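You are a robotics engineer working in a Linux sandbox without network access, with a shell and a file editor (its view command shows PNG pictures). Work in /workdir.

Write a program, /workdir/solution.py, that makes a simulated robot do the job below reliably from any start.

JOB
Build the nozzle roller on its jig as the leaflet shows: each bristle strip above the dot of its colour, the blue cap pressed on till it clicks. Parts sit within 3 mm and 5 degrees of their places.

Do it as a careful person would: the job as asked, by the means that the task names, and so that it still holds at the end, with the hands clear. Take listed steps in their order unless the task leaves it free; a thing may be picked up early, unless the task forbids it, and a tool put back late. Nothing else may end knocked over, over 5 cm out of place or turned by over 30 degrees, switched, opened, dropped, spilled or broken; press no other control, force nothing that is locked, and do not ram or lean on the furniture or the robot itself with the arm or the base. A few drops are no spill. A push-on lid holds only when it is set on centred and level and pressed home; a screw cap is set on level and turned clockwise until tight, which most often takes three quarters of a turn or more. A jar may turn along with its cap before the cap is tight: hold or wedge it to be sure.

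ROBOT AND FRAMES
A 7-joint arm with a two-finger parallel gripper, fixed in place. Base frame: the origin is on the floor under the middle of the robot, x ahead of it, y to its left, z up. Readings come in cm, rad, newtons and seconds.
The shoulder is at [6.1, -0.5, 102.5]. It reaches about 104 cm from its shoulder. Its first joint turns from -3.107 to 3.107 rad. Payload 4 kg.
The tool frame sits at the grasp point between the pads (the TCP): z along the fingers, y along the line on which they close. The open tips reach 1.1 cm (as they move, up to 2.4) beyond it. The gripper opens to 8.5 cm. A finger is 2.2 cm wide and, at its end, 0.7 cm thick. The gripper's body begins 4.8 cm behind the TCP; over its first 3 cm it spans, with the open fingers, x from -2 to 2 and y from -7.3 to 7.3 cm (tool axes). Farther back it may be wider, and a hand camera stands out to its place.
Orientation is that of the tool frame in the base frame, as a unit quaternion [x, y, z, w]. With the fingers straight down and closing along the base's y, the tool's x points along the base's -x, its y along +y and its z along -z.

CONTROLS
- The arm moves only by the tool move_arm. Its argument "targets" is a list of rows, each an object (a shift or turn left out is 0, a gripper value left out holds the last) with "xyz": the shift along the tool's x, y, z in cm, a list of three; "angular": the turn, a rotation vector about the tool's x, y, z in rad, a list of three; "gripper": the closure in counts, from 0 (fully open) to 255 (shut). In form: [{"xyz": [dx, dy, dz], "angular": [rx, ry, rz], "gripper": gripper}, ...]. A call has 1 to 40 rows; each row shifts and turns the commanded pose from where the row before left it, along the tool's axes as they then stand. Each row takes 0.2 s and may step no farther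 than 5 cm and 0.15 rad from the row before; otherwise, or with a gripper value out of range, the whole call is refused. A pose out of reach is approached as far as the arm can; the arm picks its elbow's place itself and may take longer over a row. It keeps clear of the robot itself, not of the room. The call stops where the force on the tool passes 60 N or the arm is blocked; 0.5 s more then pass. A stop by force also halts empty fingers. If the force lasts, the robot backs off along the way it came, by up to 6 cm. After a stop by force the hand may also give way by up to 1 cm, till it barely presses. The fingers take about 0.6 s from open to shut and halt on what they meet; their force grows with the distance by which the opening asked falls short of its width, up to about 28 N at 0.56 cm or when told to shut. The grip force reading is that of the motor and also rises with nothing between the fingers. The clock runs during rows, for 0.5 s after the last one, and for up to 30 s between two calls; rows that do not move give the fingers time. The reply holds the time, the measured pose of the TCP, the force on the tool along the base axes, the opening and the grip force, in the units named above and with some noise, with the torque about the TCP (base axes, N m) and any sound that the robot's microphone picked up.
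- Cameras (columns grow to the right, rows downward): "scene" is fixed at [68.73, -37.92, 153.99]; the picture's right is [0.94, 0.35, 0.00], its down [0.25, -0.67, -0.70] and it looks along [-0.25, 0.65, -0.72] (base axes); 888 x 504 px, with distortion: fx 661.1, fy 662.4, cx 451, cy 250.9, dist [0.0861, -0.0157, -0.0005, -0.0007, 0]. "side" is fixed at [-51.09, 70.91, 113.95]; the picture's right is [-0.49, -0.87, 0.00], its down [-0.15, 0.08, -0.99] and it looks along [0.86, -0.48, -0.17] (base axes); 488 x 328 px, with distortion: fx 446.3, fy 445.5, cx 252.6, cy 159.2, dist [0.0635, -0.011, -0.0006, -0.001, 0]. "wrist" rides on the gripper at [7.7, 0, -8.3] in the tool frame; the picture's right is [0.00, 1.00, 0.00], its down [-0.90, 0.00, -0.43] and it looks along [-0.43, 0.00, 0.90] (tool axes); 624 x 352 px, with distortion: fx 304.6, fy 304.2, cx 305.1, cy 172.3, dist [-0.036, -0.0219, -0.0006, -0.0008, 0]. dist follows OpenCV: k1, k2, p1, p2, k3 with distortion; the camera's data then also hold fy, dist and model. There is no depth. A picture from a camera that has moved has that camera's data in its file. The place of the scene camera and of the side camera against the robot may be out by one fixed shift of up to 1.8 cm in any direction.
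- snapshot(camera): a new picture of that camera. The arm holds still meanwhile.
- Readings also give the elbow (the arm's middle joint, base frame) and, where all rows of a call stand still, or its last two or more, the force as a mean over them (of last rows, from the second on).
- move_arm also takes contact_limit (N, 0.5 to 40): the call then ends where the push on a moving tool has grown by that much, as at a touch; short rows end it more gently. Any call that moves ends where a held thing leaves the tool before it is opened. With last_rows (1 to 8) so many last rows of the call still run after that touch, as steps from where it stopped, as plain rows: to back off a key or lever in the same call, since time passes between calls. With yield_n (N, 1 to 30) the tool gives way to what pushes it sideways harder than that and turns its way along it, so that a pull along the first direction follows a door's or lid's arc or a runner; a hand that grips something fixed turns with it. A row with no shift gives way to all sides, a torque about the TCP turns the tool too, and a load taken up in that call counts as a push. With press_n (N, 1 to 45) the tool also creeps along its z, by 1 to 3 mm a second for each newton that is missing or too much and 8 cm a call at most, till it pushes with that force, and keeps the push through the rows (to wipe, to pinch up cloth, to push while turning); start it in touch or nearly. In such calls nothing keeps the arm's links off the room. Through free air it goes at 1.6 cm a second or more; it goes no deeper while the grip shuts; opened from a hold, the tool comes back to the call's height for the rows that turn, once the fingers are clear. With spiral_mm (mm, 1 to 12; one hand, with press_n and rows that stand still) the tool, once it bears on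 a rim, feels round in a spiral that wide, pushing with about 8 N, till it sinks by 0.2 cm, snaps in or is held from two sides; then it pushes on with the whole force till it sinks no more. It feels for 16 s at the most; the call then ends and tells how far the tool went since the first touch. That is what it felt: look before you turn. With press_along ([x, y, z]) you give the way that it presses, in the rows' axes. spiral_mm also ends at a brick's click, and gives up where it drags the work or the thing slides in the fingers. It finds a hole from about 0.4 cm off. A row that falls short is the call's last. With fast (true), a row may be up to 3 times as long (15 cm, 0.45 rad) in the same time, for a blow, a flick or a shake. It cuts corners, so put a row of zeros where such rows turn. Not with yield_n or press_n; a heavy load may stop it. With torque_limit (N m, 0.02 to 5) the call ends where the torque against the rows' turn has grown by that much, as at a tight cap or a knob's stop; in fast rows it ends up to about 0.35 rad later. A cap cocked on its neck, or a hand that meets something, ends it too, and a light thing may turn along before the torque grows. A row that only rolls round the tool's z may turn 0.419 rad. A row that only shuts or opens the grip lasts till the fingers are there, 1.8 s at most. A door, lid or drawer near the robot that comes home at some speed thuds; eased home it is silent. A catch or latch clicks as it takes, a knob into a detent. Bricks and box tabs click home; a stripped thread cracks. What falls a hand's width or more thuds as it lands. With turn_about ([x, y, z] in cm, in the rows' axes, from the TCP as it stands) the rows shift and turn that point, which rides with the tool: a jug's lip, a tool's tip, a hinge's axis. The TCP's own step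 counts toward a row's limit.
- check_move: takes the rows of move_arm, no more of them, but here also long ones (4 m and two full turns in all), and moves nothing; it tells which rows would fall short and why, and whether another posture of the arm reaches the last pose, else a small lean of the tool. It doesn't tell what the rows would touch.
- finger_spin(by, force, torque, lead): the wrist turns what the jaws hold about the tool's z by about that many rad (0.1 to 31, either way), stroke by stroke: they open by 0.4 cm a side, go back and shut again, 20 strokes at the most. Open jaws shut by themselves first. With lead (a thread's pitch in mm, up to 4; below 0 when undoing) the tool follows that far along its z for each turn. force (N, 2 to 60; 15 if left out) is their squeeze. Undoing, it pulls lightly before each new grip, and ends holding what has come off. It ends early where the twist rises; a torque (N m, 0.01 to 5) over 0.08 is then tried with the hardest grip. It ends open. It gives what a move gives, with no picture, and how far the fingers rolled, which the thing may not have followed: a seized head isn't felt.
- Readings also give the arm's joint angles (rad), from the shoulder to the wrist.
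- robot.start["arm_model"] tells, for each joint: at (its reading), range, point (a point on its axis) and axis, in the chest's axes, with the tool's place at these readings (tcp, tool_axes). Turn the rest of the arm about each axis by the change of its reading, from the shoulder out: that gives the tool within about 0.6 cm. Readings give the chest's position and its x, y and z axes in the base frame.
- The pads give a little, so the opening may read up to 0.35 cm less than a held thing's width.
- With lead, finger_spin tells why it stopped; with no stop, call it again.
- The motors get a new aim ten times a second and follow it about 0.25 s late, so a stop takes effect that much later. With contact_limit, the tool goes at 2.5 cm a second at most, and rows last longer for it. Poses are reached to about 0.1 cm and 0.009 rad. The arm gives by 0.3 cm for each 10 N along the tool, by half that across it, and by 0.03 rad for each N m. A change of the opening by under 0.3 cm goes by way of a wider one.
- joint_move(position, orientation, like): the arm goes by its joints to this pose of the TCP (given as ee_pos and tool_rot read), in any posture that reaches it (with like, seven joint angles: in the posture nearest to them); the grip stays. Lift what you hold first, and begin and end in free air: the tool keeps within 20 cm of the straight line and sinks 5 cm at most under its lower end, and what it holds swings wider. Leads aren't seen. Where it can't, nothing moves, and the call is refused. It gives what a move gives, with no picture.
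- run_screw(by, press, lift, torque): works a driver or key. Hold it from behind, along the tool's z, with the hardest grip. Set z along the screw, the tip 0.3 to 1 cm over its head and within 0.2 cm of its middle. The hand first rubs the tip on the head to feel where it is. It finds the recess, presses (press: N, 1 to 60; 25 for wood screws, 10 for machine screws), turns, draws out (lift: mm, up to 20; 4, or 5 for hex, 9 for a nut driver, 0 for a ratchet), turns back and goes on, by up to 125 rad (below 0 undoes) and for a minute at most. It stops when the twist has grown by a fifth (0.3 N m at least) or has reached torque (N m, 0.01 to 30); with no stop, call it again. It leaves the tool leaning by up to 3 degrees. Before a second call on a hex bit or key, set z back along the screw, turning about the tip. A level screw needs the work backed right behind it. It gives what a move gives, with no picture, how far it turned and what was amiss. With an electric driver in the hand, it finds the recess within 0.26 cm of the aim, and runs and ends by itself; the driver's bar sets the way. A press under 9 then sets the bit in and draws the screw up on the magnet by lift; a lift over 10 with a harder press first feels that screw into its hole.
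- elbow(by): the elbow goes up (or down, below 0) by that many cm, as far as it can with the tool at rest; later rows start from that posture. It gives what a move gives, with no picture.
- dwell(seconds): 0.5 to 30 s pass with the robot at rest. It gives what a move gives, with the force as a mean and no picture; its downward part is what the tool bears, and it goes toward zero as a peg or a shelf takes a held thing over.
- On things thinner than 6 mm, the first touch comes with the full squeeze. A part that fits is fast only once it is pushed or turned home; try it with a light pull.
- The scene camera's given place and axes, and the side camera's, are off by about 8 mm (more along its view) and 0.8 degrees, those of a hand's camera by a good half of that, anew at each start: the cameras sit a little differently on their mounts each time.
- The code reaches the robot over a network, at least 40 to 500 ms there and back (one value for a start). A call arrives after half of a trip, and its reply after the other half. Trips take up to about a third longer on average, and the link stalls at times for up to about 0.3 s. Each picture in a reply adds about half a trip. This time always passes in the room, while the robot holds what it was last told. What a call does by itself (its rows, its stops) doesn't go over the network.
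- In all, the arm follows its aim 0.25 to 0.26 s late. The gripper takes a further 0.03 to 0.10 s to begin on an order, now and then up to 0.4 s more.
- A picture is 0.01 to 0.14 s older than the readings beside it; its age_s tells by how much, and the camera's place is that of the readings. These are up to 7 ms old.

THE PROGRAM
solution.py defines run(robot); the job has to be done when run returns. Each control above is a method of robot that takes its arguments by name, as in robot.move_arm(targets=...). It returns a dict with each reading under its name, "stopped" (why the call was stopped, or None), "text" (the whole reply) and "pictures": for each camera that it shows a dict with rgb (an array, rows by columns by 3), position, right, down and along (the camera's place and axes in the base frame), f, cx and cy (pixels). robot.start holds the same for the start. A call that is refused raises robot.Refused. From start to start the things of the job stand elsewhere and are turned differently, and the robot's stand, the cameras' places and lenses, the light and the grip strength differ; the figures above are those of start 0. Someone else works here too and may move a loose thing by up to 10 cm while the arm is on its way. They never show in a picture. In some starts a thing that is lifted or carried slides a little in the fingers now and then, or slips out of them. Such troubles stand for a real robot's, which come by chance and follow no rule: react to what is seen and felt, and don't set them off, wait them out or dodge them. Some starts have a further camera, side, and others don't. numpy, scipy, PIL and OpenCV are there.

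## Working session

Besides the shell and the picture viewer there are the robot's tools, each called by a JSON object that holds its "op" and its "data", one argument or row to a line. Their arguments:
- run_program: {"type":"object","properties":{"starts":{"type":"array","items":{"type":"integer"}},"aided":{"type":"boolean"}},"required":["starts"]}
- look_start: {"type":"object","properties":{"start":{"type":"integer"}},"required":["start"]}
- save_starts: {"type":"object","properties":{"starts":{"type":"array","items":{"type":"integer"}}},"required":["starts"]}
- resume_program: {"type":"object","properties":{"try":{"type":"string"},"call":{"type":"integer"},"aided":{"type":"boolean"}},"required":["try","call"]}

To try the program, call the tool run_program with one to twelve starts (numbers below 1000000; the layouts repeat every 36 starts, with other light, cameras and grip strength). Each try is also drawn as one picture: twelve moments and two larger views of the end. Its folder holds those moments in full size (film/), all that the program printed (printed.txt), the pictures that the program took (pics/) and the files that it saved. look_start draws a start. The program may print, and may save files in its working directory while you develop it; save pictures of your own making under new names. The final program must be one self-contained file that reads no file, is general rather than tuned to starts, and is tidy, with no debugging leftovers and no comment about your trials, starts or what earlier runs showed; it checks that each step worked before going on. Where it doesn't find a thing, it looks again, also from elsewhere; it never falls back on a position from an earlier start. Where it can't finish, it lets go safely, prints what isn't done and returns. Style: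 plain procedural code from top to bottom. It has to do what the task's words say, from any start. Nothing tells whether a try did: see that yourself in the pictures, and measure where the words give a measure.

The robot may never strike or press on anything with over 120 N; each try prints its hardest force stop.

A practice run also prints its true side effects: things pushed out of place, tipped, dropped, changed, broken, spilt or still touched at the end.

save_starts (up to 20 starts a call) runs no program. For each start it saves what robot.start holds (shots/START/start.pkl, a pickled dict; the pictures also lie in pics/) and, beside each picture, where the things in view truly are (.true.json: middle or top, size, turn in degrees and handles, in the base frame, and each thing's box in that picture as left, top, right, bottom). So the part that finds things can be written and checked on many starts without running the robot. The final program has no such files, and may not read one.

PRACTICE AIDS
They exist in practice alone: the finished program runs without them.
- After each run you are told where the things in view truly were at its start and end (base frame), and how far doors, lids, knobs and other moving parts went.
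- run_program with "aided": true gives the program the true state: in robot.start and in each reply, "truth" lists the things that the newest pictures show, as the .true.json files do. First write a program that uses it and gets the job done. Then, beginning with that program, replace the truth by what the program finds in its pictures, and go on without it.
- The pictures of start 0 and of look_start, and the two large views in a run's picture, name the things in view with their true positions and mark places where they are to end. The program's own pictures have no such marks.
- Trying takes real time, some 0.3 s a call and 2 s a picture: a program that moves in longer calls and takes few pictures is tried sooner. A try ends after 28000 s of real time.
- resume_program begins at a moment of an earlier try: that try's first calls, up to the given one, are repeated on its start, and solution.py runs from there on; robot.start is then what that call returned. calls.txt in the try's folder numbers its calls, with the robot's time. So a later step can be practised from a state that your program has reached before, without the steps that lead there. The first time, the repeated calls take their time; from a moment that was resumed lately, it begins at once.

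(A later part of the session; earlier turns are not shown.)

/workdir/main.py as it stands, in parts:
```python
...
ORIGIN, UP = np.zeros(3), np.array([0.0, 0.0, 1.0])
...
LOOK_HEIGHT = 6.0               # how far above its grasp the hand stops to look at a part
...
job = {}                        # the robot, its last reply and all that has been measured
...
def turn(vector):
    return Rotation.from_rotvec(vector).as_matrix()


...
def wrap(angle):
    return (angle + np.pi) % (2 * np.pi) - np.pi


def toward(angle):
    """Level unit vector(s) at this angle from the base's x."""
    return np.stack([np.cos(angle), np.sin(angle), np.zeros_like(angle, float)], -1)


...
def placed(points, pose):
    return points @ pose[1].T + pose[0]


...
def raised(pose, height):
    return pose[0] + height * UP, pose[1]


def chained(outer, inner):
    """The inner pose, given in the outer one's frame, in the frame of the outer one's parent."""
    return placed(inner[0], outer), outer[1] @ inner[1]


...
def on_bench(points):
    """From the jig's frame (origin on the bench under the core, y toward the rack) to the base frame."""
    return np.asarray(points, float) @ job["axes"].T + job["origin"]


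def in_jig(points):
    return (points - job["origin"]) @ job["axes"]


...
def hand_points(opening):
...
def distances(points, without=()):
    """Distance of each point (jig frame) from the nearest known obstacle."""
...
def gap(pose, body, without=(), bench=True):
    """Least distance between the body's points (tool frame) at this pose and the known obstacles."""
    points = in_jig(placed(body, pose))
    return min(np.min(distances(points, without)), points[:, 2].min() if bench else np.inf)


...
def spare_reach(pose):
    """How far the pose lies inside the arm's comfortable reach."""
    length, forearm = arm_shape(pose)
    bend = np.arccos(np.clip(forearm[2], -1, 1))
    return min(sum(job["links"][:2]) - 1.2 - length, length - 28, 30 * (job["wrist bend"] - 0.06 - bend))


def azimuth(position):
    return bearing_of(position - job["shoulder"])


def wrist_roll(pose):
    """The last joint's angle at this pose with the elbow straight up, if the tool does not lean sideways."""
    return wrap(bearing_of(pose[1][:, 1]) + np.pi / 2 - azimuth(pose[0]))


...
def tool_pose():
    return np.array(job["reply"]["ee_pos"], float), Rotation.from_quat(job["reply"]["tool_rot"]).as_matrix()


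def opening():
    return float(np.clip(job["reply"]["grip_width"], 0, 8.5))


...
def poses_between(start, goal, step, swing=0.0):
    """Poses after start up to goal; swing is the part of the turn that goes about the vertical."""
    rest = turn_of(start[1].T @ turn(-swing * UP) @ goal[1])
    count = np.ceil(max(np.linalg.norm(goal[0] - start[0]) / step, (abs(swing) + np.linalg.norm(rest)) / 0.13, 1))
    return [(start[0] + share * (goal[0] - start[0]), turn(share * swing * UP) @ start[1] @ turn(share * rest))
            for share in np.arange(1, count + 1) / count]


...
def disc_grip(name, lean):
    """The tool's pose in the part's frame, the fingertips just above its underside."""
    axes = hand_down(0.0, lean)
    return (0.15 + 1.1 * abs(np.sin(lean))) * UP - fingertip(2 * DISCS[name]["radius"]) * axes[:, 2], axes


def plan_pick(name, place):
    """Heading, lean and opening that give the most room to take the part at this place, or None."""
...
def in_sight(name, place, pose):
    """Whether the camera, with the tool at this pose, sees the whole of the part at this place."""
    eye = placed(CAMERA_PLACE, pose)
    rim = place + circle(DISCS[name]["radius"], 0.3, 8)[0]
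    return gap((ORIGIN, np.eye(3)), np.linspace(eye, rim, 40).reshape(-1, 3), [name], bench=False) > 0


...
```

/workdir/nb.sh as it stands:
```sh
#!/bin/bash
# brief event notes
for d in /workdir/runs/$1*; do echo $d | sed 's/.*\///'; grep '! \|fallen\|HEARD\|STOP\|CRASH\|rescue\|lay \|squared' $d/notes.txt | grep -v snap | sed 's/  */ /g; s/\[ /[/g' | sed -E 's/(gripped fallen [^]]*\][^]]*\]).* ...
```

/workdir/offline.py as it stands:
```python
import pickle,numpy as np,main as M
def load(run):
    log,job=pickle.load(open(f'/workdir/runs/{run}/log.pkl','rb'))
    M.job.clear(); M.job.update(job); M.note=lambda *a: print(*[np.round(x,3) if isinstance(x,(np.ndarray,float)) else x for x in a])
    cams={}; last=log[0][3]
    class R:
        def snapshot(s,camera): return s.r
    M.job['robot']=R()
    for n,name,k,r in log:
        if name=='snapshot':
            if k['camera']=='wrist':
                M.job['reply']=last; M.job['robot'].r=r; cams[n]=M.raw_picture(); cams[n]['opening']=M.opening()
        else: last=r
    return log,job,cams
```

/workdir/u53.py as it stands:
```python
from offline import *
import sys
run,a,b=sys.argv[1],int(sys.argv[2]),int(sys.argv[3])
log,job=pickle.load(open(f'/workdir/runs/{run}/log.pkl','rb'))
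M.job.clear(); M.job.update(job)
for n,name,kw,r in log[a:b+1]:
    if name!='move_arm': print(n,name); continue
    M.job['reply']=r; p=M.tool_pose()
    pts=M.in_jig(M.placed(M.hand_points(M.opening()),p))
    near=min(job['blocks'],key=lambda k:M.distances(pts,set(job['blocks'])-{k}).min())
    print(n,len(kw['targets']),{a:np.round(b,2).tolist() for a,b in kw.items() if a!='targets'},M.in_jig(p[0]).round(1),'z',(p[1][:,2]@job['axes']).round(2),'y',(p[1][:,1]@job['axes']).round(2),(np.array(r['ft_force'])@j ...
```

View /workdir/runs/034_start126/film.png

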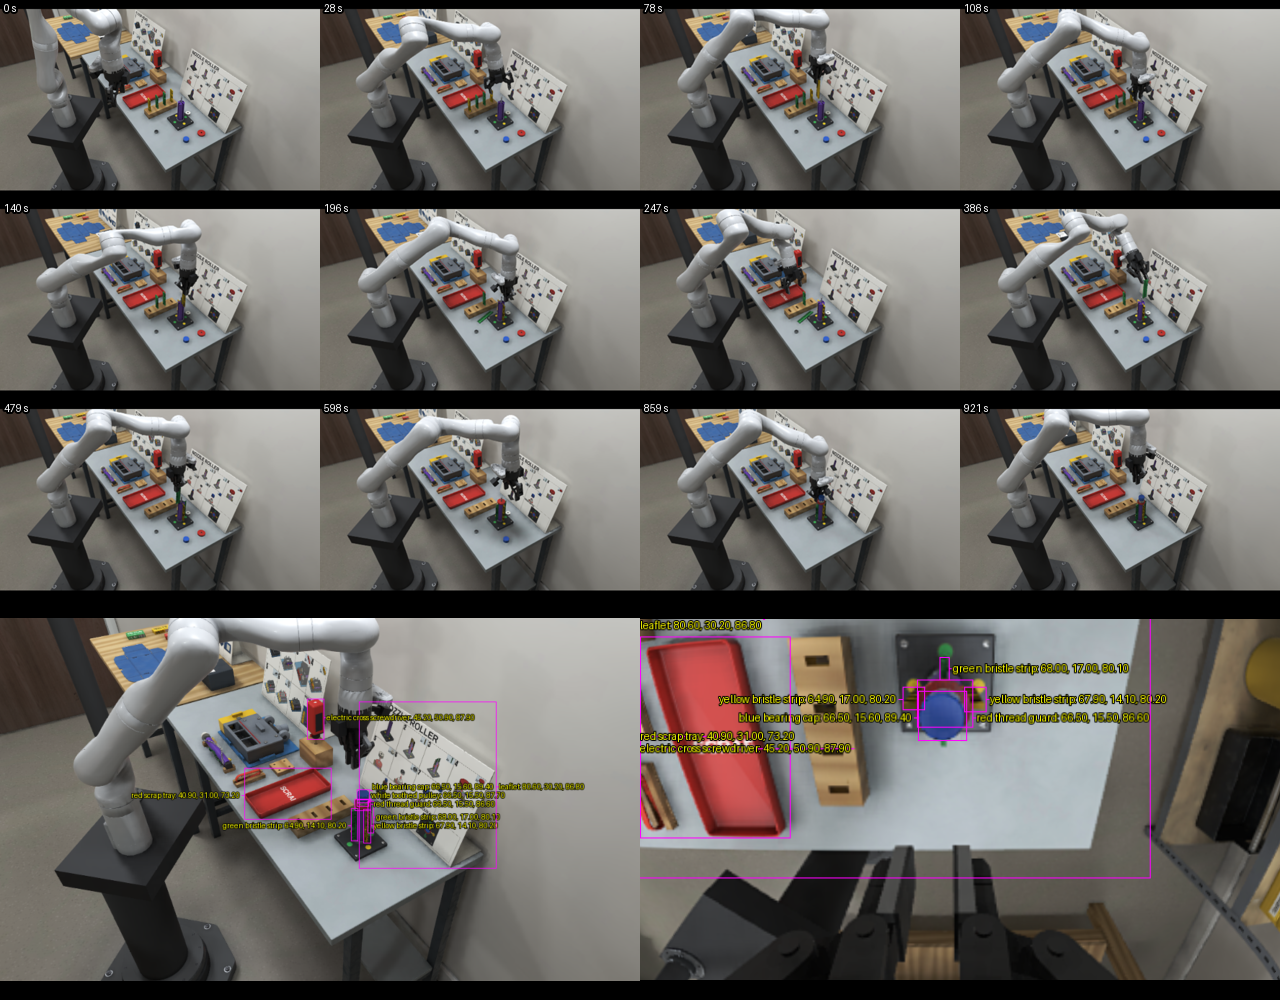

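{"op": "run_program", "data": {
  "starts": [145,146,147,154,155,158,159,169,171,172,175,179]
}}

```text
start 145: the program ran to its end; ended at 538 s after 267 calls; force stops 0; side effects: none; picture: runs/035_start145/film.png
truly, at the start (base frame, cm): yellow bristle strip middle [44.9, 34.3, 78.5], turned -45.0 degrees; green bristle strip middle [52.0, 41.4, 78.5], turned -45.0 degrees; yellow bristle strip middle [55.5, 44.9, 78.5], turned -45.0 degrees; green bristle strip middle [48.4, 37.8, 78.5], turned -45.0 degrees; red thread guard middle [65.0, 20.3, 72.4], turned -1.0 degrees; white toothed pulley middle [55.3, 52.4, 72.6], turned -146.0 degrees; sealed bearing middle [61.6, 43.6, 72.4], turned 173.0 degrees; blue bearing cap middle [75.6, 31.0, 72.9], turned -31.0 degrees
truly, at the end (base frame, cm): yellow bristle strip middle [61.4, 34.7, 80.2], turned 136.0 degrees; green bristle strip middle [61.5, 31.8, 80.2], turned -135.0 degrees; yellow bristle strip middle [64.4, 31.7, 80.1], turned -46.0 degrees; green bristle strip middle [64.4, 34.7, 80.2], turned 45.0 degrees; red thread guard middle [63.0, 33.3, 86.6], turned -22.0 degrees; white toothed pulley middle [62.9, 33.3, 87.7], turned -175.0 degrees; sealed bearing middle [62.9, 33.2, 88.7], turned 154.0 degrees; blue bearing cap middle [62.9, 33.2, 89.4], turned -31.0 degrees; leaflet middle [77.1, 47.9, 86.8], turned -45.0 degrees; red scrap tray middle [37.3, 48.7, 73.2], turned -45.0 degrees; electric cross screwdriver middle [41.6, 68.5, 87.9], turned -45.0 degrees
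truly, parts that move: way bar (green end pushed in: it drives in; red: o slides from -5 (shut) to 5 (open) mm: -5 at the start, -5 to -5 on the way, -5 at the end; electric cross screwdriver shaft turns from 0 (shut) to 360 (open) degrees: 0 at the start, 0 to 0 on the way, 0 at the end
The roller is built.

start 146: the program ran to its end; ended at 521 s after 265 calls; force stops 0; side effects: none; picture: runs/035_start146/film.png
truly, at the start (base frame, cm): yellow bristle strip middle [46.0, -12.5, 78.5], turned -90.0 degrees; green bristle strip middle [56.0, -12.5, 78.5], turned -90.0 degrees; yellow bristle strip middle [61.0, -12.5, 78.5], turned -90.0 degrees; green bristle strip middle [51.0, -12.5, 78.5], turned -90.0 degrees; red thread guard middle [46.6, -41.0, 72.4], turned 92.0 degrees; white toothed pulley middle [47.3, -25.1, 72.6], turned 67.0 degrees; sealed bearing middle [54.7, -6.9, 72.4], turned -153.0 degrees; blue bearing cap middle [41.5, -27.5, 72.9], turned -40.0 degrees
truly, at the end (base frame, cm): yellow bristle strip middle [58.0, -23.9, 80.2], turned 90.0 degrees; green bristle strip middle [55.9, -26.1, 80.2], turned -180.0 degrees; yellow bristle strip middle [58.0, -28.2, 80.2], turned -89.0 degrees; green bristle strip middle [60.1, -26.0, 80.2], turned -1.0 degrees; red thread guard middle [58.0, -26.0, 86.6], turned 76.0 degrees; white toothed pulley middle [58.0, -26.0, 87.7], turned 29.0 degrees; blue bearing cap middle [58.0, -26.0, 89.4], turned -53.0 degrees; leaflet middle [72.4, -15.3, 86.8], turned -91.0 degrees; red scrap tray middle [50.8, 3.0, 73.2], turned -90.0 degrees; electric cross screwdriver middle [67.9, 14.0, 87.9], turned -90.0 degrees
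truly, parts that move: way bar (green end pushed in: it drives in; red: o slides from -5 (shut) to 5 (open) mm: -5 at the start, -5 to -5 on the way, -5 at the end; electric cross screwdriver shaft turns from 0 (shut) to 360 (open) degrees: 0 at the start, 0 to 0 on the way, 0 at the end
The roller is built.

start 147: the program ran to its end; ended at 573 s after 284 calls; force stops 0; side effects: none; picture: runs/035_start147/film.png
truly, at the start (base frame, cm): yellow bristle strip middle [48.4, 30.8, 78.5], turned -45.0 degrees; green bristle strip middle [55.5, 37.8, 78.5], turned -45.0 degrees; yellow bristle strip middle [59.0, 41.4, 78.5], turned -45.0 degrees; green bristle strip middle [52.0, 34.3, 78.5], turned -45.0 degrees; red thread guard middle [68.7, 18.3, 72.4], turned 108.0 degrees; white toothed pulley middle [65.3, 9.3, 72.6], turned 114.0 degrees; sealed bearing middle [55.2, 22.3, 72.4], turned 24.0 degrees; blue bearing cap middle [56.5, 28.9, 72.9], turned 13.0 degrees
truly, at the end (base frame, cm): yellow bristle strip middle [65.0, 31.3, 80.2], turned 134.0 degrees; green bristle strip middle [65.0, 28.2, 80.2], turned -135.0 degrees; yellow bristle strip middle [67.9, 28.3, 80.2], turned -45.0 degrees; green bristle strip middle [67.9, 31.3, 80.2], turned 46.0 degrees; red thread guard middle [66.5, 29.7, 86.6], turned 50.0 degrees; white toothed pulley middle [66.4, 29.7, 87.7], turned 125.0 degrees; sealed bearing middle [66.5, 29.7, 88.7], turned 23.0 degrees; blue bearing cap middle [66.5, 29.7, 89.4], turned -56.0 degrees; leaflet middle [77.5, 42.5, 86.8], turned -40.0 degrees; red scrap tray middle [40.9, 45.1, 73.2], turned -45.0 degrees; electric cross screwdriver middle [45.2, 65.0, 87.9], turned -45.0 degrees
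truly, parts that move: way bar (green end pushed in: it drives in; red: o slides from -5 (shut) to 5 (open) mm: -5 at the start, -5 to -5 on the way, -5 at the end; electric cross screwdriver shaft turns from 0 (shut) to 360 (open) degrees: 0 at the start, 0 to 0 on the way, 0 at the end
The roller is built.

start 154: the program ran to its end; ended at 558 s after 274 calls; force stops 0; side effects: none; picture: runs/035_start154/film.png
truly, at the start (base frame, cm): yellow bristle strip middle [44.9, 34.3, 78.5], turned -45.0 degrees; green bristle strip middle [52.0, 41.4, 78.5], turned -45.0 degrees; yellow bristle strip middle [55.5, 44.9, 78.5], turned -45.0 degrees; green bristle strip middle [48.4, 37.8, 78.5], turned -45.0 degrees; red thread guard middle [49.4, 21.5, 72.4], turned 138.0 degrees; white toothed pulley middle [36.4, 33.2, 72.6], turned 141.0 degrees; sealed bearing middle [63.6, 22.7, 72.4], turned 84.0 degrees; blue bearing cap middle [59.2, 17.0, 72.9], turned -80.0 degrees
truly, at the end (base frame, cm): yellow bristle strip middle [61.5, 34.8, 80.2], turned 135.0 degrees; green bristle strip middle [61.5, 31.8, 80.2], turned -135.0 degrees; yellow bristle strip middle [64.5, 31.8, 80.1], turned -44.0 degrees; green bristle strip middle [64.4, 34.8, 80.2], turned 45.0 degrees; red thread guard middle [62.9, 33.2, 86.6], turned 102.0 degrees; white toothed pulley middle [62.9, 33.3, 87.7], turned 112.0 degrees; sealed bearing middle [62.9, 33.3, 88.7], turned 117.0 degrees; blue bearing cap middle [62.9, 33.2, 89.4], turned -53.0 degrees; leaflet middle [68.8, 50.6, 86.8], turned -42.0 degrees; red scrap tray middle [37.3, 48.7, 73.2], turned -45.0 degrees; electric cross screwdriver middle [41.6, 68.5, 87.9], turned -45.0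 degrees
truly, parts that move: way bar (green end pushed in: it drives in; red: o slides from -5 (shut) to 5 (open) mm: -5 at the start, -5 to -5 on the way, -5 at the end; electric cross screwdriver shaft turns from 0 (shut) to 360 (open) degrees: 0 at the start, 0 to 0 on the way, 0 at the end
The roller is built.

start 155: the program ran to its end; ended at 807 s after 398 calls; force stops 0; side effects: none; picture: runs/035_start155/film.png
truly, at the start (base frame, cm): yellow bristle strip middle [41.4, 16.6, 78.5], turned -45.0 degrees; green bristle strip middle [48.4, 23.7, 78.5], turned -45.0 degrees; yellow bristle strip middle [52.0, 27.2, 78.5], turned -45.0 degrees; green bristle strip middle [44.9, 20.2, 78.5], turned -45.0 degrees; red thread guard middle [50.6, 1.4, 72.4], turned -146.0 degrees; white toothed pulley middle [62.8, 24.0, 72.6], turned 111.0 degrees; sealed bearing middle [70.9, 9.2, 72.4], turned 91.0 degrees; blue bearing cap middle [53.4, 36.1, 72.9], turned 69.0 degrees
truly, at the end (base frame, cm): yellow bristle strip middle [57.9, 17.1, 80.2], turned 134.0 degrees; green bristle strip middle [57.9, 14.1, 80.2], turned -135.0 degrees; yellow bristle strip middle [60.9, 14.1, 80.1], turned -44.0 degrees; green bristle strip middle [60.9, 17.0, 80.2], turned 44.0 degrees; red thread guard middle [59.4, 15.6, 86.6], turned 174.0 degrees; white toothed pulley middle [59.4, 15.5, 87.7], turned 80.0 degrees; sealed bearing middle [59.4, 15.5, 88.7], turned 94.0 degrees; blue bearing cap middle [59.4, 15.6, 89.4], turned -58.0 degrees; leaflet middle [73.6, 30.2, 86.8], turned -45.0 degrees; red scrap tray middle [33.8, 31.0, 73.2], turned -45.0 degrees; electric cross screwdriver middle [38.1, 50.9, 87.9], turned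 -45.0 degrees
truly, parts that move: way bar (green end pushed in: it drives in; red: o slides from -5 (shut) to 5 (open) mm: -5 at the start, -5 to -5 on the way, -5 at the end; electric cross screwdriver shaft turns from 0 (shut) to 360 (open) degrees: 0 at the start, 0 to 0 on the way, 0 at the end
The roller is built.

start 158: the program ran to its end; ended at 556 s after 275 calls; force stops 0; side effects: none; picture: runs/035_start158/film.png
truly, at the start (base frame, cm): yellow bristle strip middle [44.9, 34.3, 78.5], turned -45.0 degrees; green bristle strip middle [52.0, 41.4, 78.5], turned -45.0 degrees; yellow bristle strip middle [55.5, 44.9, 78.5], turned -45.0 degrees; green bristle strip middle [48.4, 37.8, 78.5], turned -45.0 degrees; red thread guard middle [59.9, 22.0, 72.4], turned 44.0 degrees; white toothed pulley middle [44.6, 26.0, 72.6], turned -114.0 degrees; sealed bearing middle [64.3, 6.4, 72.4], turned 162.0 degrees; blue bearing cap middle [59.5, 12.1, 72.9], turned 41.0 degrees
truly, at the end (base frame, cm): yellow bristle strip middle [61.5, 34.7, 80.2], turned 135.0 degrees; green bristle strip middle [61.5, 31.7, 80.2], turned -134.0 degrees; yellow bristle strip middle [64.4, 31.7, 80.2], turned -45.0 degrees; green bristle strip middle [64.4, 34.7, 80.2], turned 45.0 degrees; red thread guard middle [62.9, 33.2, 86.6], turned 32.0 degrees; white toothed pulley middle [62.9, 33.3, 87.7], turned -137.0 degrees; sealed bearing middle [62.9, 33.2, 88.7], turned -180.0 degrees; blue bearing cap middle [62.9, 33.2, 89.4], turned 47.0 degrees; leaflet middle [67.7, 47.1, 86.8], turned -46.0 degrees; red scrap tray middle [37.3, 48.6, 73.2], turned -45.0 degrees; electric cross screwdriver middle [41.7, 68.5, 87.9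], turned -45.0 degrees
truly, parts that move: way bar (green end pushed in: it drives in; red: o slides from -5 (shut) to 5 (open) mm: -5 at the start, -5 to -5 on the way, -5 at the end; electric cross screwdriver shaft turns from 0 (shut) to 360 (open) degrees: 0 at the start, 0 to 0 on the way, 0 at the end
The roller is built.

start 159: the program ran to its end; ended at 652 s after 347 calls; force stops 0; side effects: none; picture: runs/035_start159/film.png
truly, at the start (base frame, cm): yellow bristle strip middle [41.4, 37.8, 78.5], turned -45.0 degrees; green bristle strip middle [48.4, 44.9, 78.5], turned -45.0 degrees; yellow bristle strip middle [52.0, 48.4, 78.5], turned -45.0 degrees; green bristle strip middle [44.9, 41.4, 78.5], turned -45.0 degrees; red thread guard middle [48.1, 28.3, 72.4], turned -82.0 degrees; white toothed pulley middle [71.2, 39.0, 72.6], turned 135.0 degrees; sealed bearing middle [56.9, 13.5, 72.4], turned 57.0 degrees; blue bearing cap middle [73.1, 30.7, 72.9], turned 180.0 degrees
truly, at the end (base frame, cm): yellow bristle strip middle [60.9, 35.2, 80.2], turned -46.0 degrees; green bristle strip middle [60.9, 38.3, 80.2], turned 45.0 degrees; yellow bristle strip middle [57.9, 38.3, 80.2], turned 134.0 degrees; green bristle strip middle [57.9, 35.3, 80.2], turned -136.0 degrees; red thread guard middle [59.4, 36.8, 86.6], turned -72.0 degrees; white toothed pulley middle [59.4, 36.8, 87.7], turned 156.0 degrees; sealed bearing middle [59.4, 36.8, 88.7], turned 93.0 degrees; blue bearing cap middle [59.4, 36.8, 89.4], turned -171.0 degrees; leaflet middle [73.6, 51.4, 86.8], turned -45.0 degrees; red scrap tray middle [33.8, 52.2, 73.2], turned -45.0 degrees; electric cross screwdriver middle [38.1, 72.1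, 87.9], turned -45.0 degrees; way bar (green end pushed in: it drives in; red: o middle [38.4, 72.4, 82.8], slid to -0.5 (shut -0.5, open 0.5)
truly, parts that move: way bar (green end pushed in: it drives in; red: o slides from -5 (shut) to 5 (open) mm: -5 at the start, -5 to -5 on the way, -5 at the end; electric cross screwdriver shaft turns from 0 (shut) to 360 (open) degrees: 0 at the start, 0 to 0 on the way, 0 at the end
The roller is built.

start 169: the program ran to its end; ended at 722 s after 349 calls; force stops 0; side effects: none; picture: runs/035_start169/film.png
truly, at the start (base frame, cm): yellow bristle strip middle [48.4, 23.7, 78.5], turned -45.0 degrees; green bristle strip middle [55.5, 30.8, 78.5], turned -45.0 degrees; yellow bristle strip middle [59.0, 34.3, 78.5], turned -45.0 degrees; green bristle strip middle [52.0, 27.2, 78.5], turned -45.0 degrees; red thread guard middle [59.7, 4.7, 72.4], turned 139.0 degrees; white toothed pulley middle [61.0, 13.3, 72.6], turned -103.0 degrees; sealed bearing middle [55.5, 15.3, 72.4], turned -27.0 degrees; blue bearing cap middle [67.7, 11.2, 72.9], turned 99.0 degrees; red belt middle [26.1, 42.4, 74.1], turned -45.0 degrees; electric cross screwdriver middle [45.2, 57.9, 87.9], turned -45.0 degrees; red scrap tray middle [40.9, 38.1, 73.2], turned -45.0 degrees
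truly, at the end (base frame, cm): yellow bristle strip middle [65.0, 24.2, 80.2], turned 134.0 degrees; green bristle strip middle [64.9, 21.2, 80.1], turned -137.0 degrees; yellow bristle strip middle [68.0, 21.1, 80.2], turned -45.0 degrees; green bristle strip middle [67.9, 24.2, 80.2], turned 46.0 degrees; red thread guard middle [66.5, 22.6, 86.6], turned 120.0 degrees; white toothed pulley middle [66.5, 22.6, 87.7], turned -125.0 degrees; sealed bearing middle [66.5, 22.7, 88.7], turned -48.0 degrees; blue bearing cap middle [66.5, 22.6, 89.4], turned 115.0 degrees; leaflet middle [71.7, 36.1, 86.8], turned -45.0 degrees; red scrap tray middle [40.9, 38.1, 73.2], turned -45.0 degrees; electric cross screwdriver middle [45.2, 57.9, 87.9], turned -45.0 degrees
truly, parts that move: way bar (green end pushed in: it drives in; red: o slides from -5 (shut) to 5 (open) mm: -5 at the start, -5 to -5 on the way, -5 at the end; electric cross screwdriver shaft turns from 0 (shut) to 360 (open) degrees: 0 at the start, 0 to 0 on the way, 0 at the end
The roller is built.

start 171: the program ran to its end; ended at 771 s after 342 calls; force stops 0; side effects: none; picture: runs/035_start171/film.png
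truly, at the start (base frame, cm): yellow bristle strip middle [41.4, 23.7, 78.5], turned -45.0 degrees; green bristle strip middle [48.4, 30.8, 78.5], turned -45.0 degrees; yellow bristle strip middle [52.0, 34.3, 78.5], turned -45.0 degrees; green bristle strip middle [44.9, 27.2, 78.5], turned -45.0 degrees; red thread guard middle [63.1, 30.6, 72.4], turned 16.0 degrees; white toothed pulley middle [67.4, 1.4, 72.6], turned -150.0 degrees; sealed bearing middle [54.1, 12.8, 72.4], turned -6.0 degrees; blue bearing cap middle [46.1, 15.0, 72.9], turned -53.0 degrees
truly, at the end (base frame, cm): yellow bristle strip middle [57.9, 24.1, 80.1], turned 137.0 degrees; green bristle strip middle [57.9, 21.2, 80.1], turned -135.0 degrees; yellow bristle strip middle [60.9, 21.1, 80.2], turned -46.0 degrees; green bristle strip middle [60.9, 24.1, 80.2], turned 45.0 degrees; red thread guard middle [59.4, 22.7, 86.6], turned -33.0 degrees; white toothed pulley middle [59.4, 22.6, 87.7], turned -136.0 degrees; sealed bearing middle [59.4, 22.6, 88.7], turned -21.0 degrees; blue bearing cap middle [59.4, 22.6, 89.4], turned -75.0 degrees; leaflet middle [71.7, 36.7, 86.8], turned -45.0 degrees; red scrap tray middle [33.8, 38.0, 73.2], turned -45.0 degrees; electric cross screwdriver middle [38.1, 57.9, 87.9], turned -45.0 degrees
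truly, parts that move: way bar (green end pushed in: it drives in; red: o slides from -5 (shut) to 5 (open) mm: -5 at the start, -5 to -5 on the way, -5 at the end; electric cross screwdriver shaft turns from 0 (shut) to 360 (open) degrees: 0 at the start, 0 to 0 on the way, 0 at the end
The roller is built.

start 172: the program ran to its end; ended at 542 s after 269 calls; force stops 0; side effects: none; picture: runs/035_start172/film.png
truly, at the start (base frame, cm): yellow bristle strip middle [37.8, 20.1, 78.5], turned -45.0 degrees; green bristle strip middle [44.9, 27.2, 78.5], turned -45.0 degrees; yellow bristle strip middle [48.4, 30.8, 78.5], turned -45.0 degrees; green bristle strip middle [41.4, 23.7, 78.5], turned -45.0 degrees; red thread guard middle [59.7, -0.6, 72.4], turned 174.0 degrees; white toothed pulley middle [56.1, 31.8, 72.6], turned -89.0 degrees; sealed bearing middle [48.1, 24.1, 72.4], turned 26.0 degrees; blue bearing cap middle [66.8, 3.4, 72.9], turned 71.0 degrees; electric cross screwdriver middle [34.6, 54.4, 87.9], turned -45.0 degrees; leaflet middle [68.9, 33.7, 86.8], turned -44.0 degrees; way bar (green end pushed in: it drives in; red: o middle [34.9, 54.7, 82.8], slid to -0.5 (shut -0.5, open 0.5); red scrap tray middle [30.3, 34.5, 73.2], turned -45.0 degrees
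truly, at the end (base frame, cm): yellow bristle strip middle [54.4, 20.6, 80.2], turned 135.0 degrees; green bristle strip middle [54.4, 17.6, 80.2], turned -134.0 degrees; yellow bristle strip middle [57.4, 17.7, 80.2], turned -45.0 degrees; green bristle strip middle [57.3, 20.6, 80.2], turned 45.0 degrees; red thread guard middle [55.8, 19.1, 86.6], turned -175.0 degrees; white toothed pulley middle [55.9, 19.1, 87.7], turned -67.0 degrees; sealed bearing middle [55.9, 19.1, 88.7], turned 10.0 degrees; blue bearing cap middle [55.9, 19.1, 89.4], turned 89.0 degrees; leaflet middle [68.9, 33.7, 86.8], turned -44.0 degrees; red scrap tray middle [30.3, 34.5, 73.2], turned -45.0 degrees; electric cross screwdriver middle [34.6, 54.4, 87.9], turned -45.0 degrees
truly, parts that move: way bar (green end pushed in: it drives in; red: o slides from -5 (shut) to 5 (open) mm: -5 at the start, -5 to -5 on the way, -5 at the end; electric cross screwdriver shaft turns from 0 (shut) to 360 (open) degrees: 0 at the start, 0 to 0 on the way, 0 at the end
The roller is built.

start 175: the program ran to its end; ended at 391 s after 188 calls; force stops 0; side effects: none; picture: runs/035_start175/film.png
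truly, at the start (base frame, cm): yellow bristle strip middle [48.4, 47.0, 78.5], turned -135.0 degrees; green bristle strip middle [55.5, 39.9, 78.5], turned -135.0 degrees; yellow bristle strip middle [59.0, 36.4, 78.5], turned -135.0 degrees; green bristle strip middle [52.0, 43.5, 78.5], turned -135.0 degrees; red thread guard middle [31.2, 32.6, 72.4], turned 90.0 degrees; white toothed pulley middle [38.4, 24.3, 72.6], turned 95.0 degrees; sealed bearing middle [45.5, 3.8, 72.4], turned -108.0 degrees; blue bearing cap middle [23.0, 31.8, 72.9], turned -24.0 degrees
truly, at the end (base frame, cm): yellow bristle strip middle [48.9, 30.5, 80.2], turned 46.0 degrees; green bristle strip middle [45.9, 30.5, 80.2], turned 135.0 degrees; yellow bristle strip middle [45.8, 27.5, 80.1], turned -135.0 degrees; green bristle strip middle [48.8, 27.5, 80.2], turned -45.0 degrees; red thread guard middle [47.4, 29.0, 86.6], turned 112.0 degrees; white toothed pulley middle [47.4, 29.0, 87.7], turned 105.0 degrees; sealed bearing middle [45.5, 3.8, 72.4], turned -108.0 degrees; blue bearing cap middle [23.0, 31.8, 72.9], turned -24.0 degrees; leaflet middle [63.5, 22.7, 86.8], turned -141.0 degrees; red scrap tray middle [62.8, 54.6, 73.2], turned -135.0 degrees; electric cross screwdriver middle [82.7, 50.3, 87.9], turned -135.0 degrees
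truly, parts that move: way bar (green end pushed in: it drives in; red: o slides from -5 (shut) to 5 (open) mm: -5 at the start, -5 to -5 on the way, -5 at the end; electric cross screwdriver shaft turns from 0 (shut) to 360 (open) degrees: 0 at the start, 0 to 0 on the way, 0 at the end
Stopped: there is no clear way for the hand.
Not done: bearing, cap, last check of the strips

start 179: the program ran to its end; ended at 541 s after 269 calls; force stops 0; side effects: none; picture: runs/035_start179/film.png
truly, at the start (base frame, cm): yellow bristle strip middle [62.6, 11.7, 78.5], turned -135.0 degrees; green bristle strip middle [69.6, 4.6, 78.5], turned -135.0 degrees; yellow bristle strip middle [73.2, 1.1, 78.5], turned -135.0 degrees; green bristle strip middle [66.1, 8.1, 78.5], turned -135.0 degrees; red thread guard middle [67.3, -14.6, 72.4], turned -35.0 degrees; white toothed pulley middle [47.1, 2.7, 72.6], turned 74.0 degrees; sealed bearing middle [57.2, 4.7, 72.4], turned 111.0 degrees; blue bearing cap middle [57.4, -16.6, 72.9], turned -144.0 degrees
truly, at the end (base frame, cm): yellow bristle strip middle [62.9, -4.9, 80.2], turned 46.0 degrees; green bristle strip middle [60.1, -4.8, 80.2], turned 134.0 degrees; yellow bristle strip middle [60.0, -7.8, 80.2], turned -136.0 degrees; green bristle strip middle [63.0, -7.8, 80.2], turned -45.0 degrees; red thread guard middle [61.6, -6.3, 86.6], turned 19.0 degrees; white toothed pulley middle [61.5, -6.4, 87.7], turned 118.0 degrees; sealed bearing middle [61.5, -6.4, 88.7], turned 110.0 degrees; blue bearing cap middle [61.5, -6.4, 89.4], turned -108.0 degrees; leaflet middle [76.1, -20.5, 86.8], turned -135.0 degrees; red scrap tray middle [76.9, 19.2, 73.2], turned -135.0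 degrees; electric cross screwdriver middle [96.8, 14.9, 87.9], turned -135.0 degrees
truly, parts that move: way bar (green end pushed in: it drives in; red: o slides from -5 (shut) to 5 (open) mm: -5 at the start, -5 to -5 on the way, -5 at the end; electric cross screwdriver shaft turns from 0 (shut) to 360 (open) degrees: 0 at the start, 0 to 0 on the way, 0 at the end
The roller is built.
```

```bash
cd /workdir; tail -12 runs/035_start175/notes.txt | sed 's/  */ /g' | cut -c1-220; grep 'discs\|leaflet' runs/035_start175/notes.txt | cut -c1-220; ./nb.sh 035 | grep -v squared; python3 u53.py 035_start175 183 188; grep -h 'bearing\|felt' runs/035_start146/notes.txt | tail -7 | cut -c1-150
```

```text
[152 323s] slid -0.015 [-1.0, 0.6, 5.1] 4.04
[160 337s] felt [0.005 0.022 0.017] [0.0, 0.3, 1.1]
[161 338s] plan pulley [-3.027 -9.651 0. ] (np.float64(0.07262896305645372), (np.float64(-1.7453292519943295), np.float64(0.0), 4.22))
[164 346s] disc fit pulley 0.976 0.857 [ 0.013 -0.06 0.003] [-0. 0. 0.]
[164 346s] disc fit pulley 0.977 0.893 [ 0.017 -0.003 0.003] [0. 0. 0.]
[169 355s] gripped 2.87 [0.2, 0.1, -0.5] [ 0.032 0.115 -0.058]
[172 360s] disc fit pulley 0.883 0.804 [0.042 0.062 0.002] [-0. -0.007 -0. ]
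[177 368s] depth 1.155 [ 0.03 0.032 -1.155] [0.4 0.1 0.1]
[178 372s] slid -0.005 [-0.3, 0.3, -0.6] 2.87
[185 383s] felt [-0.014 -0.02 -0.003] [0.2, -0.4, 0.5]
[186 385s] plan bearing [ 16.369 -18.765 0. ] (np.float64(3.388491252724503), (np.float64(0.17453292519943295), np.float64(0.3490658503988659), 3.6))
[187 388s] ! stopped there is no clear way for the hand
[24 41s] leaflet at 9.654 7.513 -5.157
[134 286s] discs 3 {'guard': (1.0, [-13.9, -8.8, 0.0]), 'pulley': (1.0, [-3.0, -9.7, 0.0]), 'bearing': (0.83, [16.4, -18.8, 0.0]), 'cap': (1.0, [-19.1, -15.2, 0.0])} [-24. -22.]
035_start145
035_start146
035_start147
035_start154
035_start155
223 STOP stopped in row 17: the held thing left the tool [4.9 6.4 23. ]
223 HEARD thud
231 ! disc lost cap
250 ! inspected cap 0.67 [13.66 9.80 0.9 ] [0. 0. 1.]
250 ! hollow 0.23 0.
250 ! turn inf None None
250 ! push -11.73 [12.17 6.12 2.74 ] [0. 13. 0.] [0.39 0.12 -0.91]
257 ! pushed [-0.00 13.08 0.02] [-0.2, 0.2, -0.4]
278 ! inspected cap 0.9 [13.08 22.18 0.9 ] [0. 0. 1.]
278 ! hollow 0.5 0.
278 ! turn 2.04 [0.38 -0.17 -0.90] 0.92
285 gripped fallen 3.07 [-0.3, -0.4, 0.5] [-0.02 -0.09 -0.02 ]
286 ! stand 1.95 [-12.58 1.43 2.82]
309 ! inspected cap 0.88 [-12.85 2.24 1.46] [0.25 -0.96 0. ]
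309 ! hollow 0.31 0.05
309 ! turn 1.30 [0. 0. -1.] 0.92
315 gripped fallen 3.09 [-0.1, -0.5, 1.0] [-0.06 0.03 0.05]
316 ! stand 0.36 [-12.62 1.59 2.82]
339 ! inspected cap 0.94 [-12.52 2.18 0.9 ] [0. 0. 1.]
339 ! hollow 0.03 0.
035_start158
035_start159
198 STOP stopped in row 18: the held thing left the tool [-6. -4.6 23.1]
198 HEARD thud
205 ! disc lost bearing
226 ! inspected bearing 0.89 [-13.29 -10.96 0.4 ] [0. 0. 1.]
236 STOP stopped in row 16: the held thing left the tool [-6.5 -4.9 23.1]
236 HEARD thud
243 ! disc lost bearing
262 ! inspected bearing 0.89 [-13.23 -10.62 0.4 ] [0. 0. 1.]
035_start169
60 STOP stopped in row 2: the held thing left the tool [3. 12.2 17.3]
67 ! strip not in 0
86 fallen 0.92 0.04 [0.97 19.19 3.47] [0.29 -0.94 0.15] -0.06
86 rescue 3.52 2.3 1.3 False [1.15 -2.18 4.94] [0.04 -0.13 -0.99 ]
93 gripped fallen 2.35 [-0.5, 0.4, 0.5] [0.10 0.05 0.04]
94 lay 1.60 [-2.09 -14.75 2.66] [0.01 0.00 -1. ]
98 ! strip not in 1
117 fallen 0.94 0.07 [-2.86 -14.87 0.25 ] [0.96 0.26 0.00] 0.05
117 rescue 1.05 2.3 1.3 True [1.15 -2.15 11.62 ] [0.74 0.19 -0.64]
123 gripped fallen 2.35 [0.5, -0.7, 1.6] [-0.02 -0.04 0.08]
035_start171
36 STOP stopped in row 35: the held thing left the tool [-0.1 4.4 31.7]
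36 HEARD thud
42 ! strip not in 0
63 fallen 0.92 0.03 [-2.81 6.23 1.21] [0.93 0.33 -0.09] 0.25
63 rescue 4.25 2.3 1.3 False [1.15 -2.18 0.44] [-0.10 -0.03 -0.99]
70 gripped fallen 2.41 [0.1, 0.2, 0.6] [0.00 0.09 0.06]
71 lay 2.66 [-11.76 -10.58 2.70] [0.01 0.00 -1. ]
76 ! strip not in 1
95 fallen 0.93 0.05 [-17.14 -11.77 0.33 ] [0.96 0.26 0.00] -0.17
95 rescue 2.50 2.3 1.3 True [1.15 2.15 11.62 ] [-0.73 -0.20 -0.64]
101 gripped fallen 2.36 [0.4, 0.4, 2.6] [-0.00 0.01 -0.01]
035_start172
035_start175
106 ! stand 0.79 [-14.19 -0.01 13.66]
109 ! eased 0.38 10.3 [-0.3, -0.4, 0.5]
110 ! slid 0.48 10.4 [-1.6, -0.3, 10.3] [0.11 0.06 -1.67]
187 ! stopped there is no clear way for the hand
035_start179
183 5 {'contact_limit': 5} [ 0.   0.1 19.3] z [-0.  0. -1.] y [0.71 0.71 0.  ] [ 0. -0.  0.] 1.28 shaft -0.3  
184 2 {'contact_limit': 4} [ 0.1 -0.1 19.1] z [-0.  0. -1.] y [0.71 0.71 0.  ] [-0.  0. -1.] 1.28 shaft -0.3  
185 10 {'contact_limit': 3} [ 0.  -0.  18.7] z [-0.  0. -1.] y [0.71 0.71 0.  ] [ 0. -0.  0.] 1.28 shaft -0.3 stopped in row 7: the force on 
186 5 {} [-0.  -0.1 22.5] z [-0.  0. -1.] y [0.71 0.71 0.  ] [-0. -0.  1.] 1.28 shaft 2.1  
187 2 {} [-0.  -0.1 22.5] z [-0.  0. -1.] y [0.71 0.71 0.  ] [-1. -0.  0.] 3.56 shaft 2.3  
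188 8 {} [ 0.1  0.  31. ] z [-0.  0. -1.] y [0.71 0.71 0.  ] [ 0. -0.  0.] 3.56 shaft 10.8  
[154 317s] felt [-0.026 -0.017  0.038] [-0.1, -0.1, 0.1]
[180 368s] felt [ 0.1   -0.04   0.038] [0.3, 0.3, 0.7]
[181 370s] plan bearing [-3.249 19.117  0.   ] (np.float64(0.43316432059908216), (np.float64(-1.5707963267948966), np.float64(0.0), 3.6))
[184 377s] disc fit bearing 0.935 0.958 [ 0.09  -0.033 -0.001] [ 0.  0. -0.]
[184 377s] disc fit bearing 0.937 0.958 [ 0.074 -0.033 -0.001] [0. 0. 0.]
[192 391s] disc fit bearing 0.981 0.667 [-0.04   0.045 -0.014] [ 0.  0. -0.]
[205 411s] felt [-0.02   0.125  0.038] [-0.2, 0.1, 0.1]
```

View /workdir/runs/035_start175/film.png

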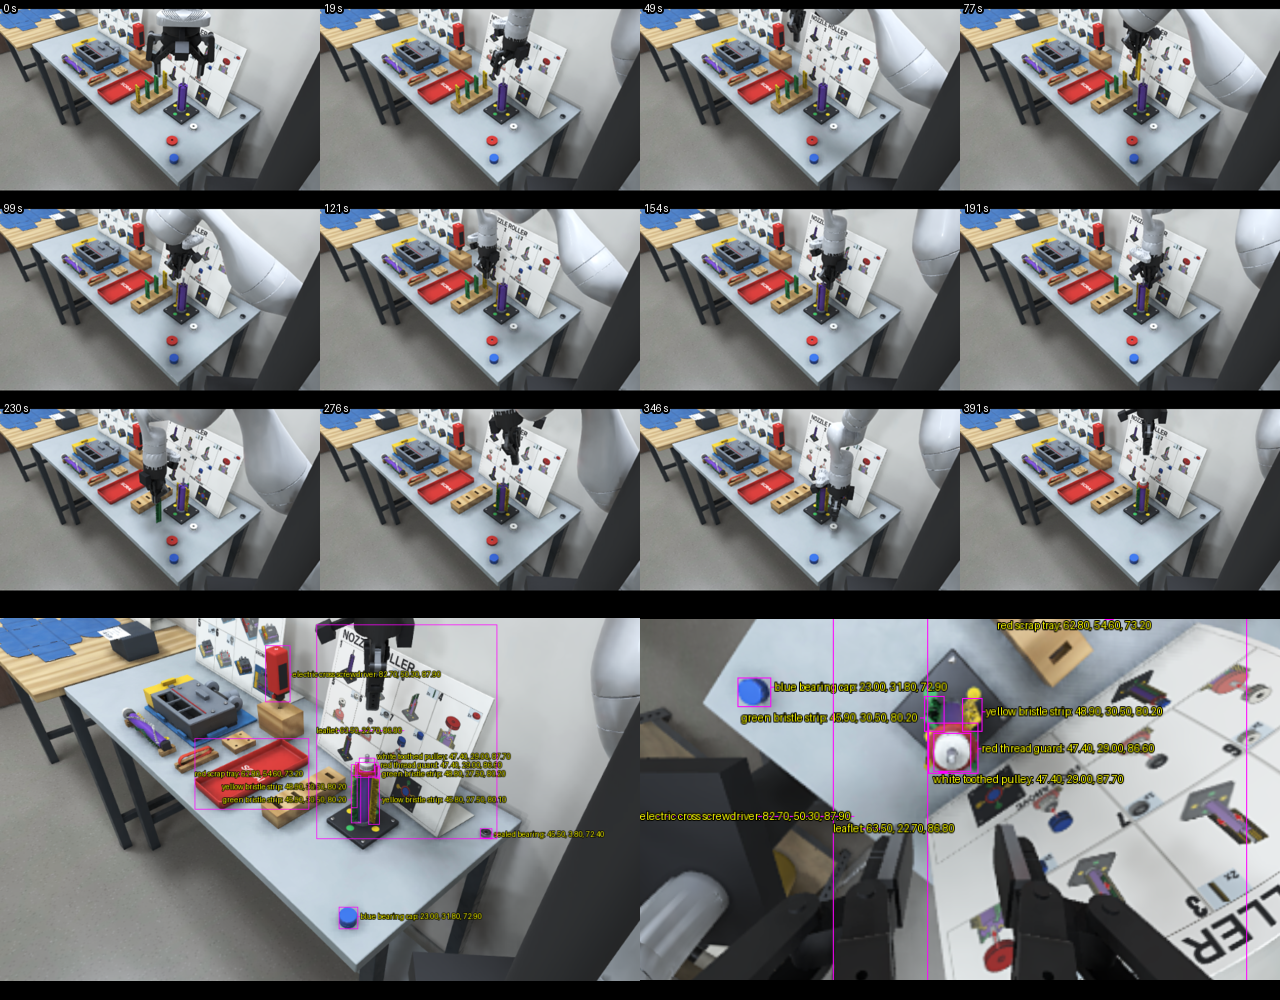

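```bash
cd /workdir && cat > u54.py <<'EOF'
from offline import *
from main import *
log,jb=pickle.load(open('/workdir/runs/035_start175/log.pkl','rb'))
job.clear(); job.update(jb); job['reply']=log[187][3]; M.note=lambda *a:print(*a)
spot=job['blocks']['bearing']['spot']; print(spot, job['blocks']['wall'], in_jig(job['shoulder']))
heading,lean,width=plan_pick('bearing',on_bench(spot))
grasp=chained((on_bench(spot), turn(heading * UP)), disc_grip('bearing',lean))
body=hand_points(opening())
def near(p):
    pts=in_jig(placed(body,p)); return min(job['blocks'],key=lambda k:distances(pts,set(job['blocks'])-{k}).min()), round(gap(p,body),1)
print('grasp',in_jig(grasp[0]),grasp[1][:,2]@job['axes'],-grasp[1][:,0]@job['axes'],near(grasp))
for ahead,higher in ((0, 0), (2.5, 0), (5, 0), (5, 4)):
    v=raised((grasp[0] + ahead * toward(heading), grasp[1]), LOOK_HEIGHT + higher)
    print(near(v),in_sight('bearing',on_bench(spot),v),spare_reach(v))
v=raised(grasp,LOOK_HEIGHT); start=tool_pose()
roll = job["reply"]["joint angles"][6]; roll += wrap(wrist_roll(start) - roll)
swing = wrist_roll(v) - roll + wrap(azimuth(v[0]) - azimuth(start[0])); print(roll,wrist_roll(v),swing)
for h in (23,29,35,44):
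    lv=job['origin'][2]+h; a=[(p[0]+max(lv-p[0][2],0)*UP,p[1]) for p in (start,v)]
    print(h,[min((near(p) for p in leg),key=lambda n:n[1]) for leg in (poses_between(start,a[0],2),poses_between(a[0],a[1],2.5,swing),poses_between(a[1],v,2))])
EOF
python3 u54.py
```

```text
[ 16.3686015  -18.76491511   0.        ] {'middle': array([52.65372577,  7.51265425,  0.        ]), 'half': array([ 30., 100.]), 'radius': 0.0, 'top': 150, 'shear': array([[1., 0., 0.],
       [0., 1., 0.],
       [0., 0., 1.]])} [ -8.82928705 -49.76506145  30.49508783]
plan bearing [ 16.3686015  -18.76491511   0.        ] (np.float64(3.388491252724503), (np.float64(0.17453292519943295), np.float64(0.3490658503988659), 3.6))
grasp [ 15.89968568 -19.43467786   2.77255032] [ 0.19615867  0.28017772 -0.93969262] [0.5389415  0.76978197 0.34202014] ('bearing', np.float64(0.3))
('wall', np.float64(1.1)) True 1.5195966228472706
('leaflet', np.float64(-0.6)) True 3.9354646504200623
('leaflet', np.float64(-2.0)) True 6.36337032511279
('leaflet', np.float64(-1.9)) True 7.436264436993476
0.9635321651368978 -3.0683877432076327 -4.5406848849753905
23 [('shaft', np.float64(2.8)), ('leaflet', np.float64(-1.9)), ('wall', np.float64(1.1))]
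29 [('shaft', np.float64(3.9)), ('wall', np.float64(0.1)), ('wall', np.float64(1.1))]
35 [('shaft', np.float64(4.0)), ('wall', np.float64(0.1)), ('wall', np.float64(1.1))]
44 [('shaft', np.float64(4.2)), ('wall', np.float64(0.1)), ('wall', np.float64(1.1))]
```

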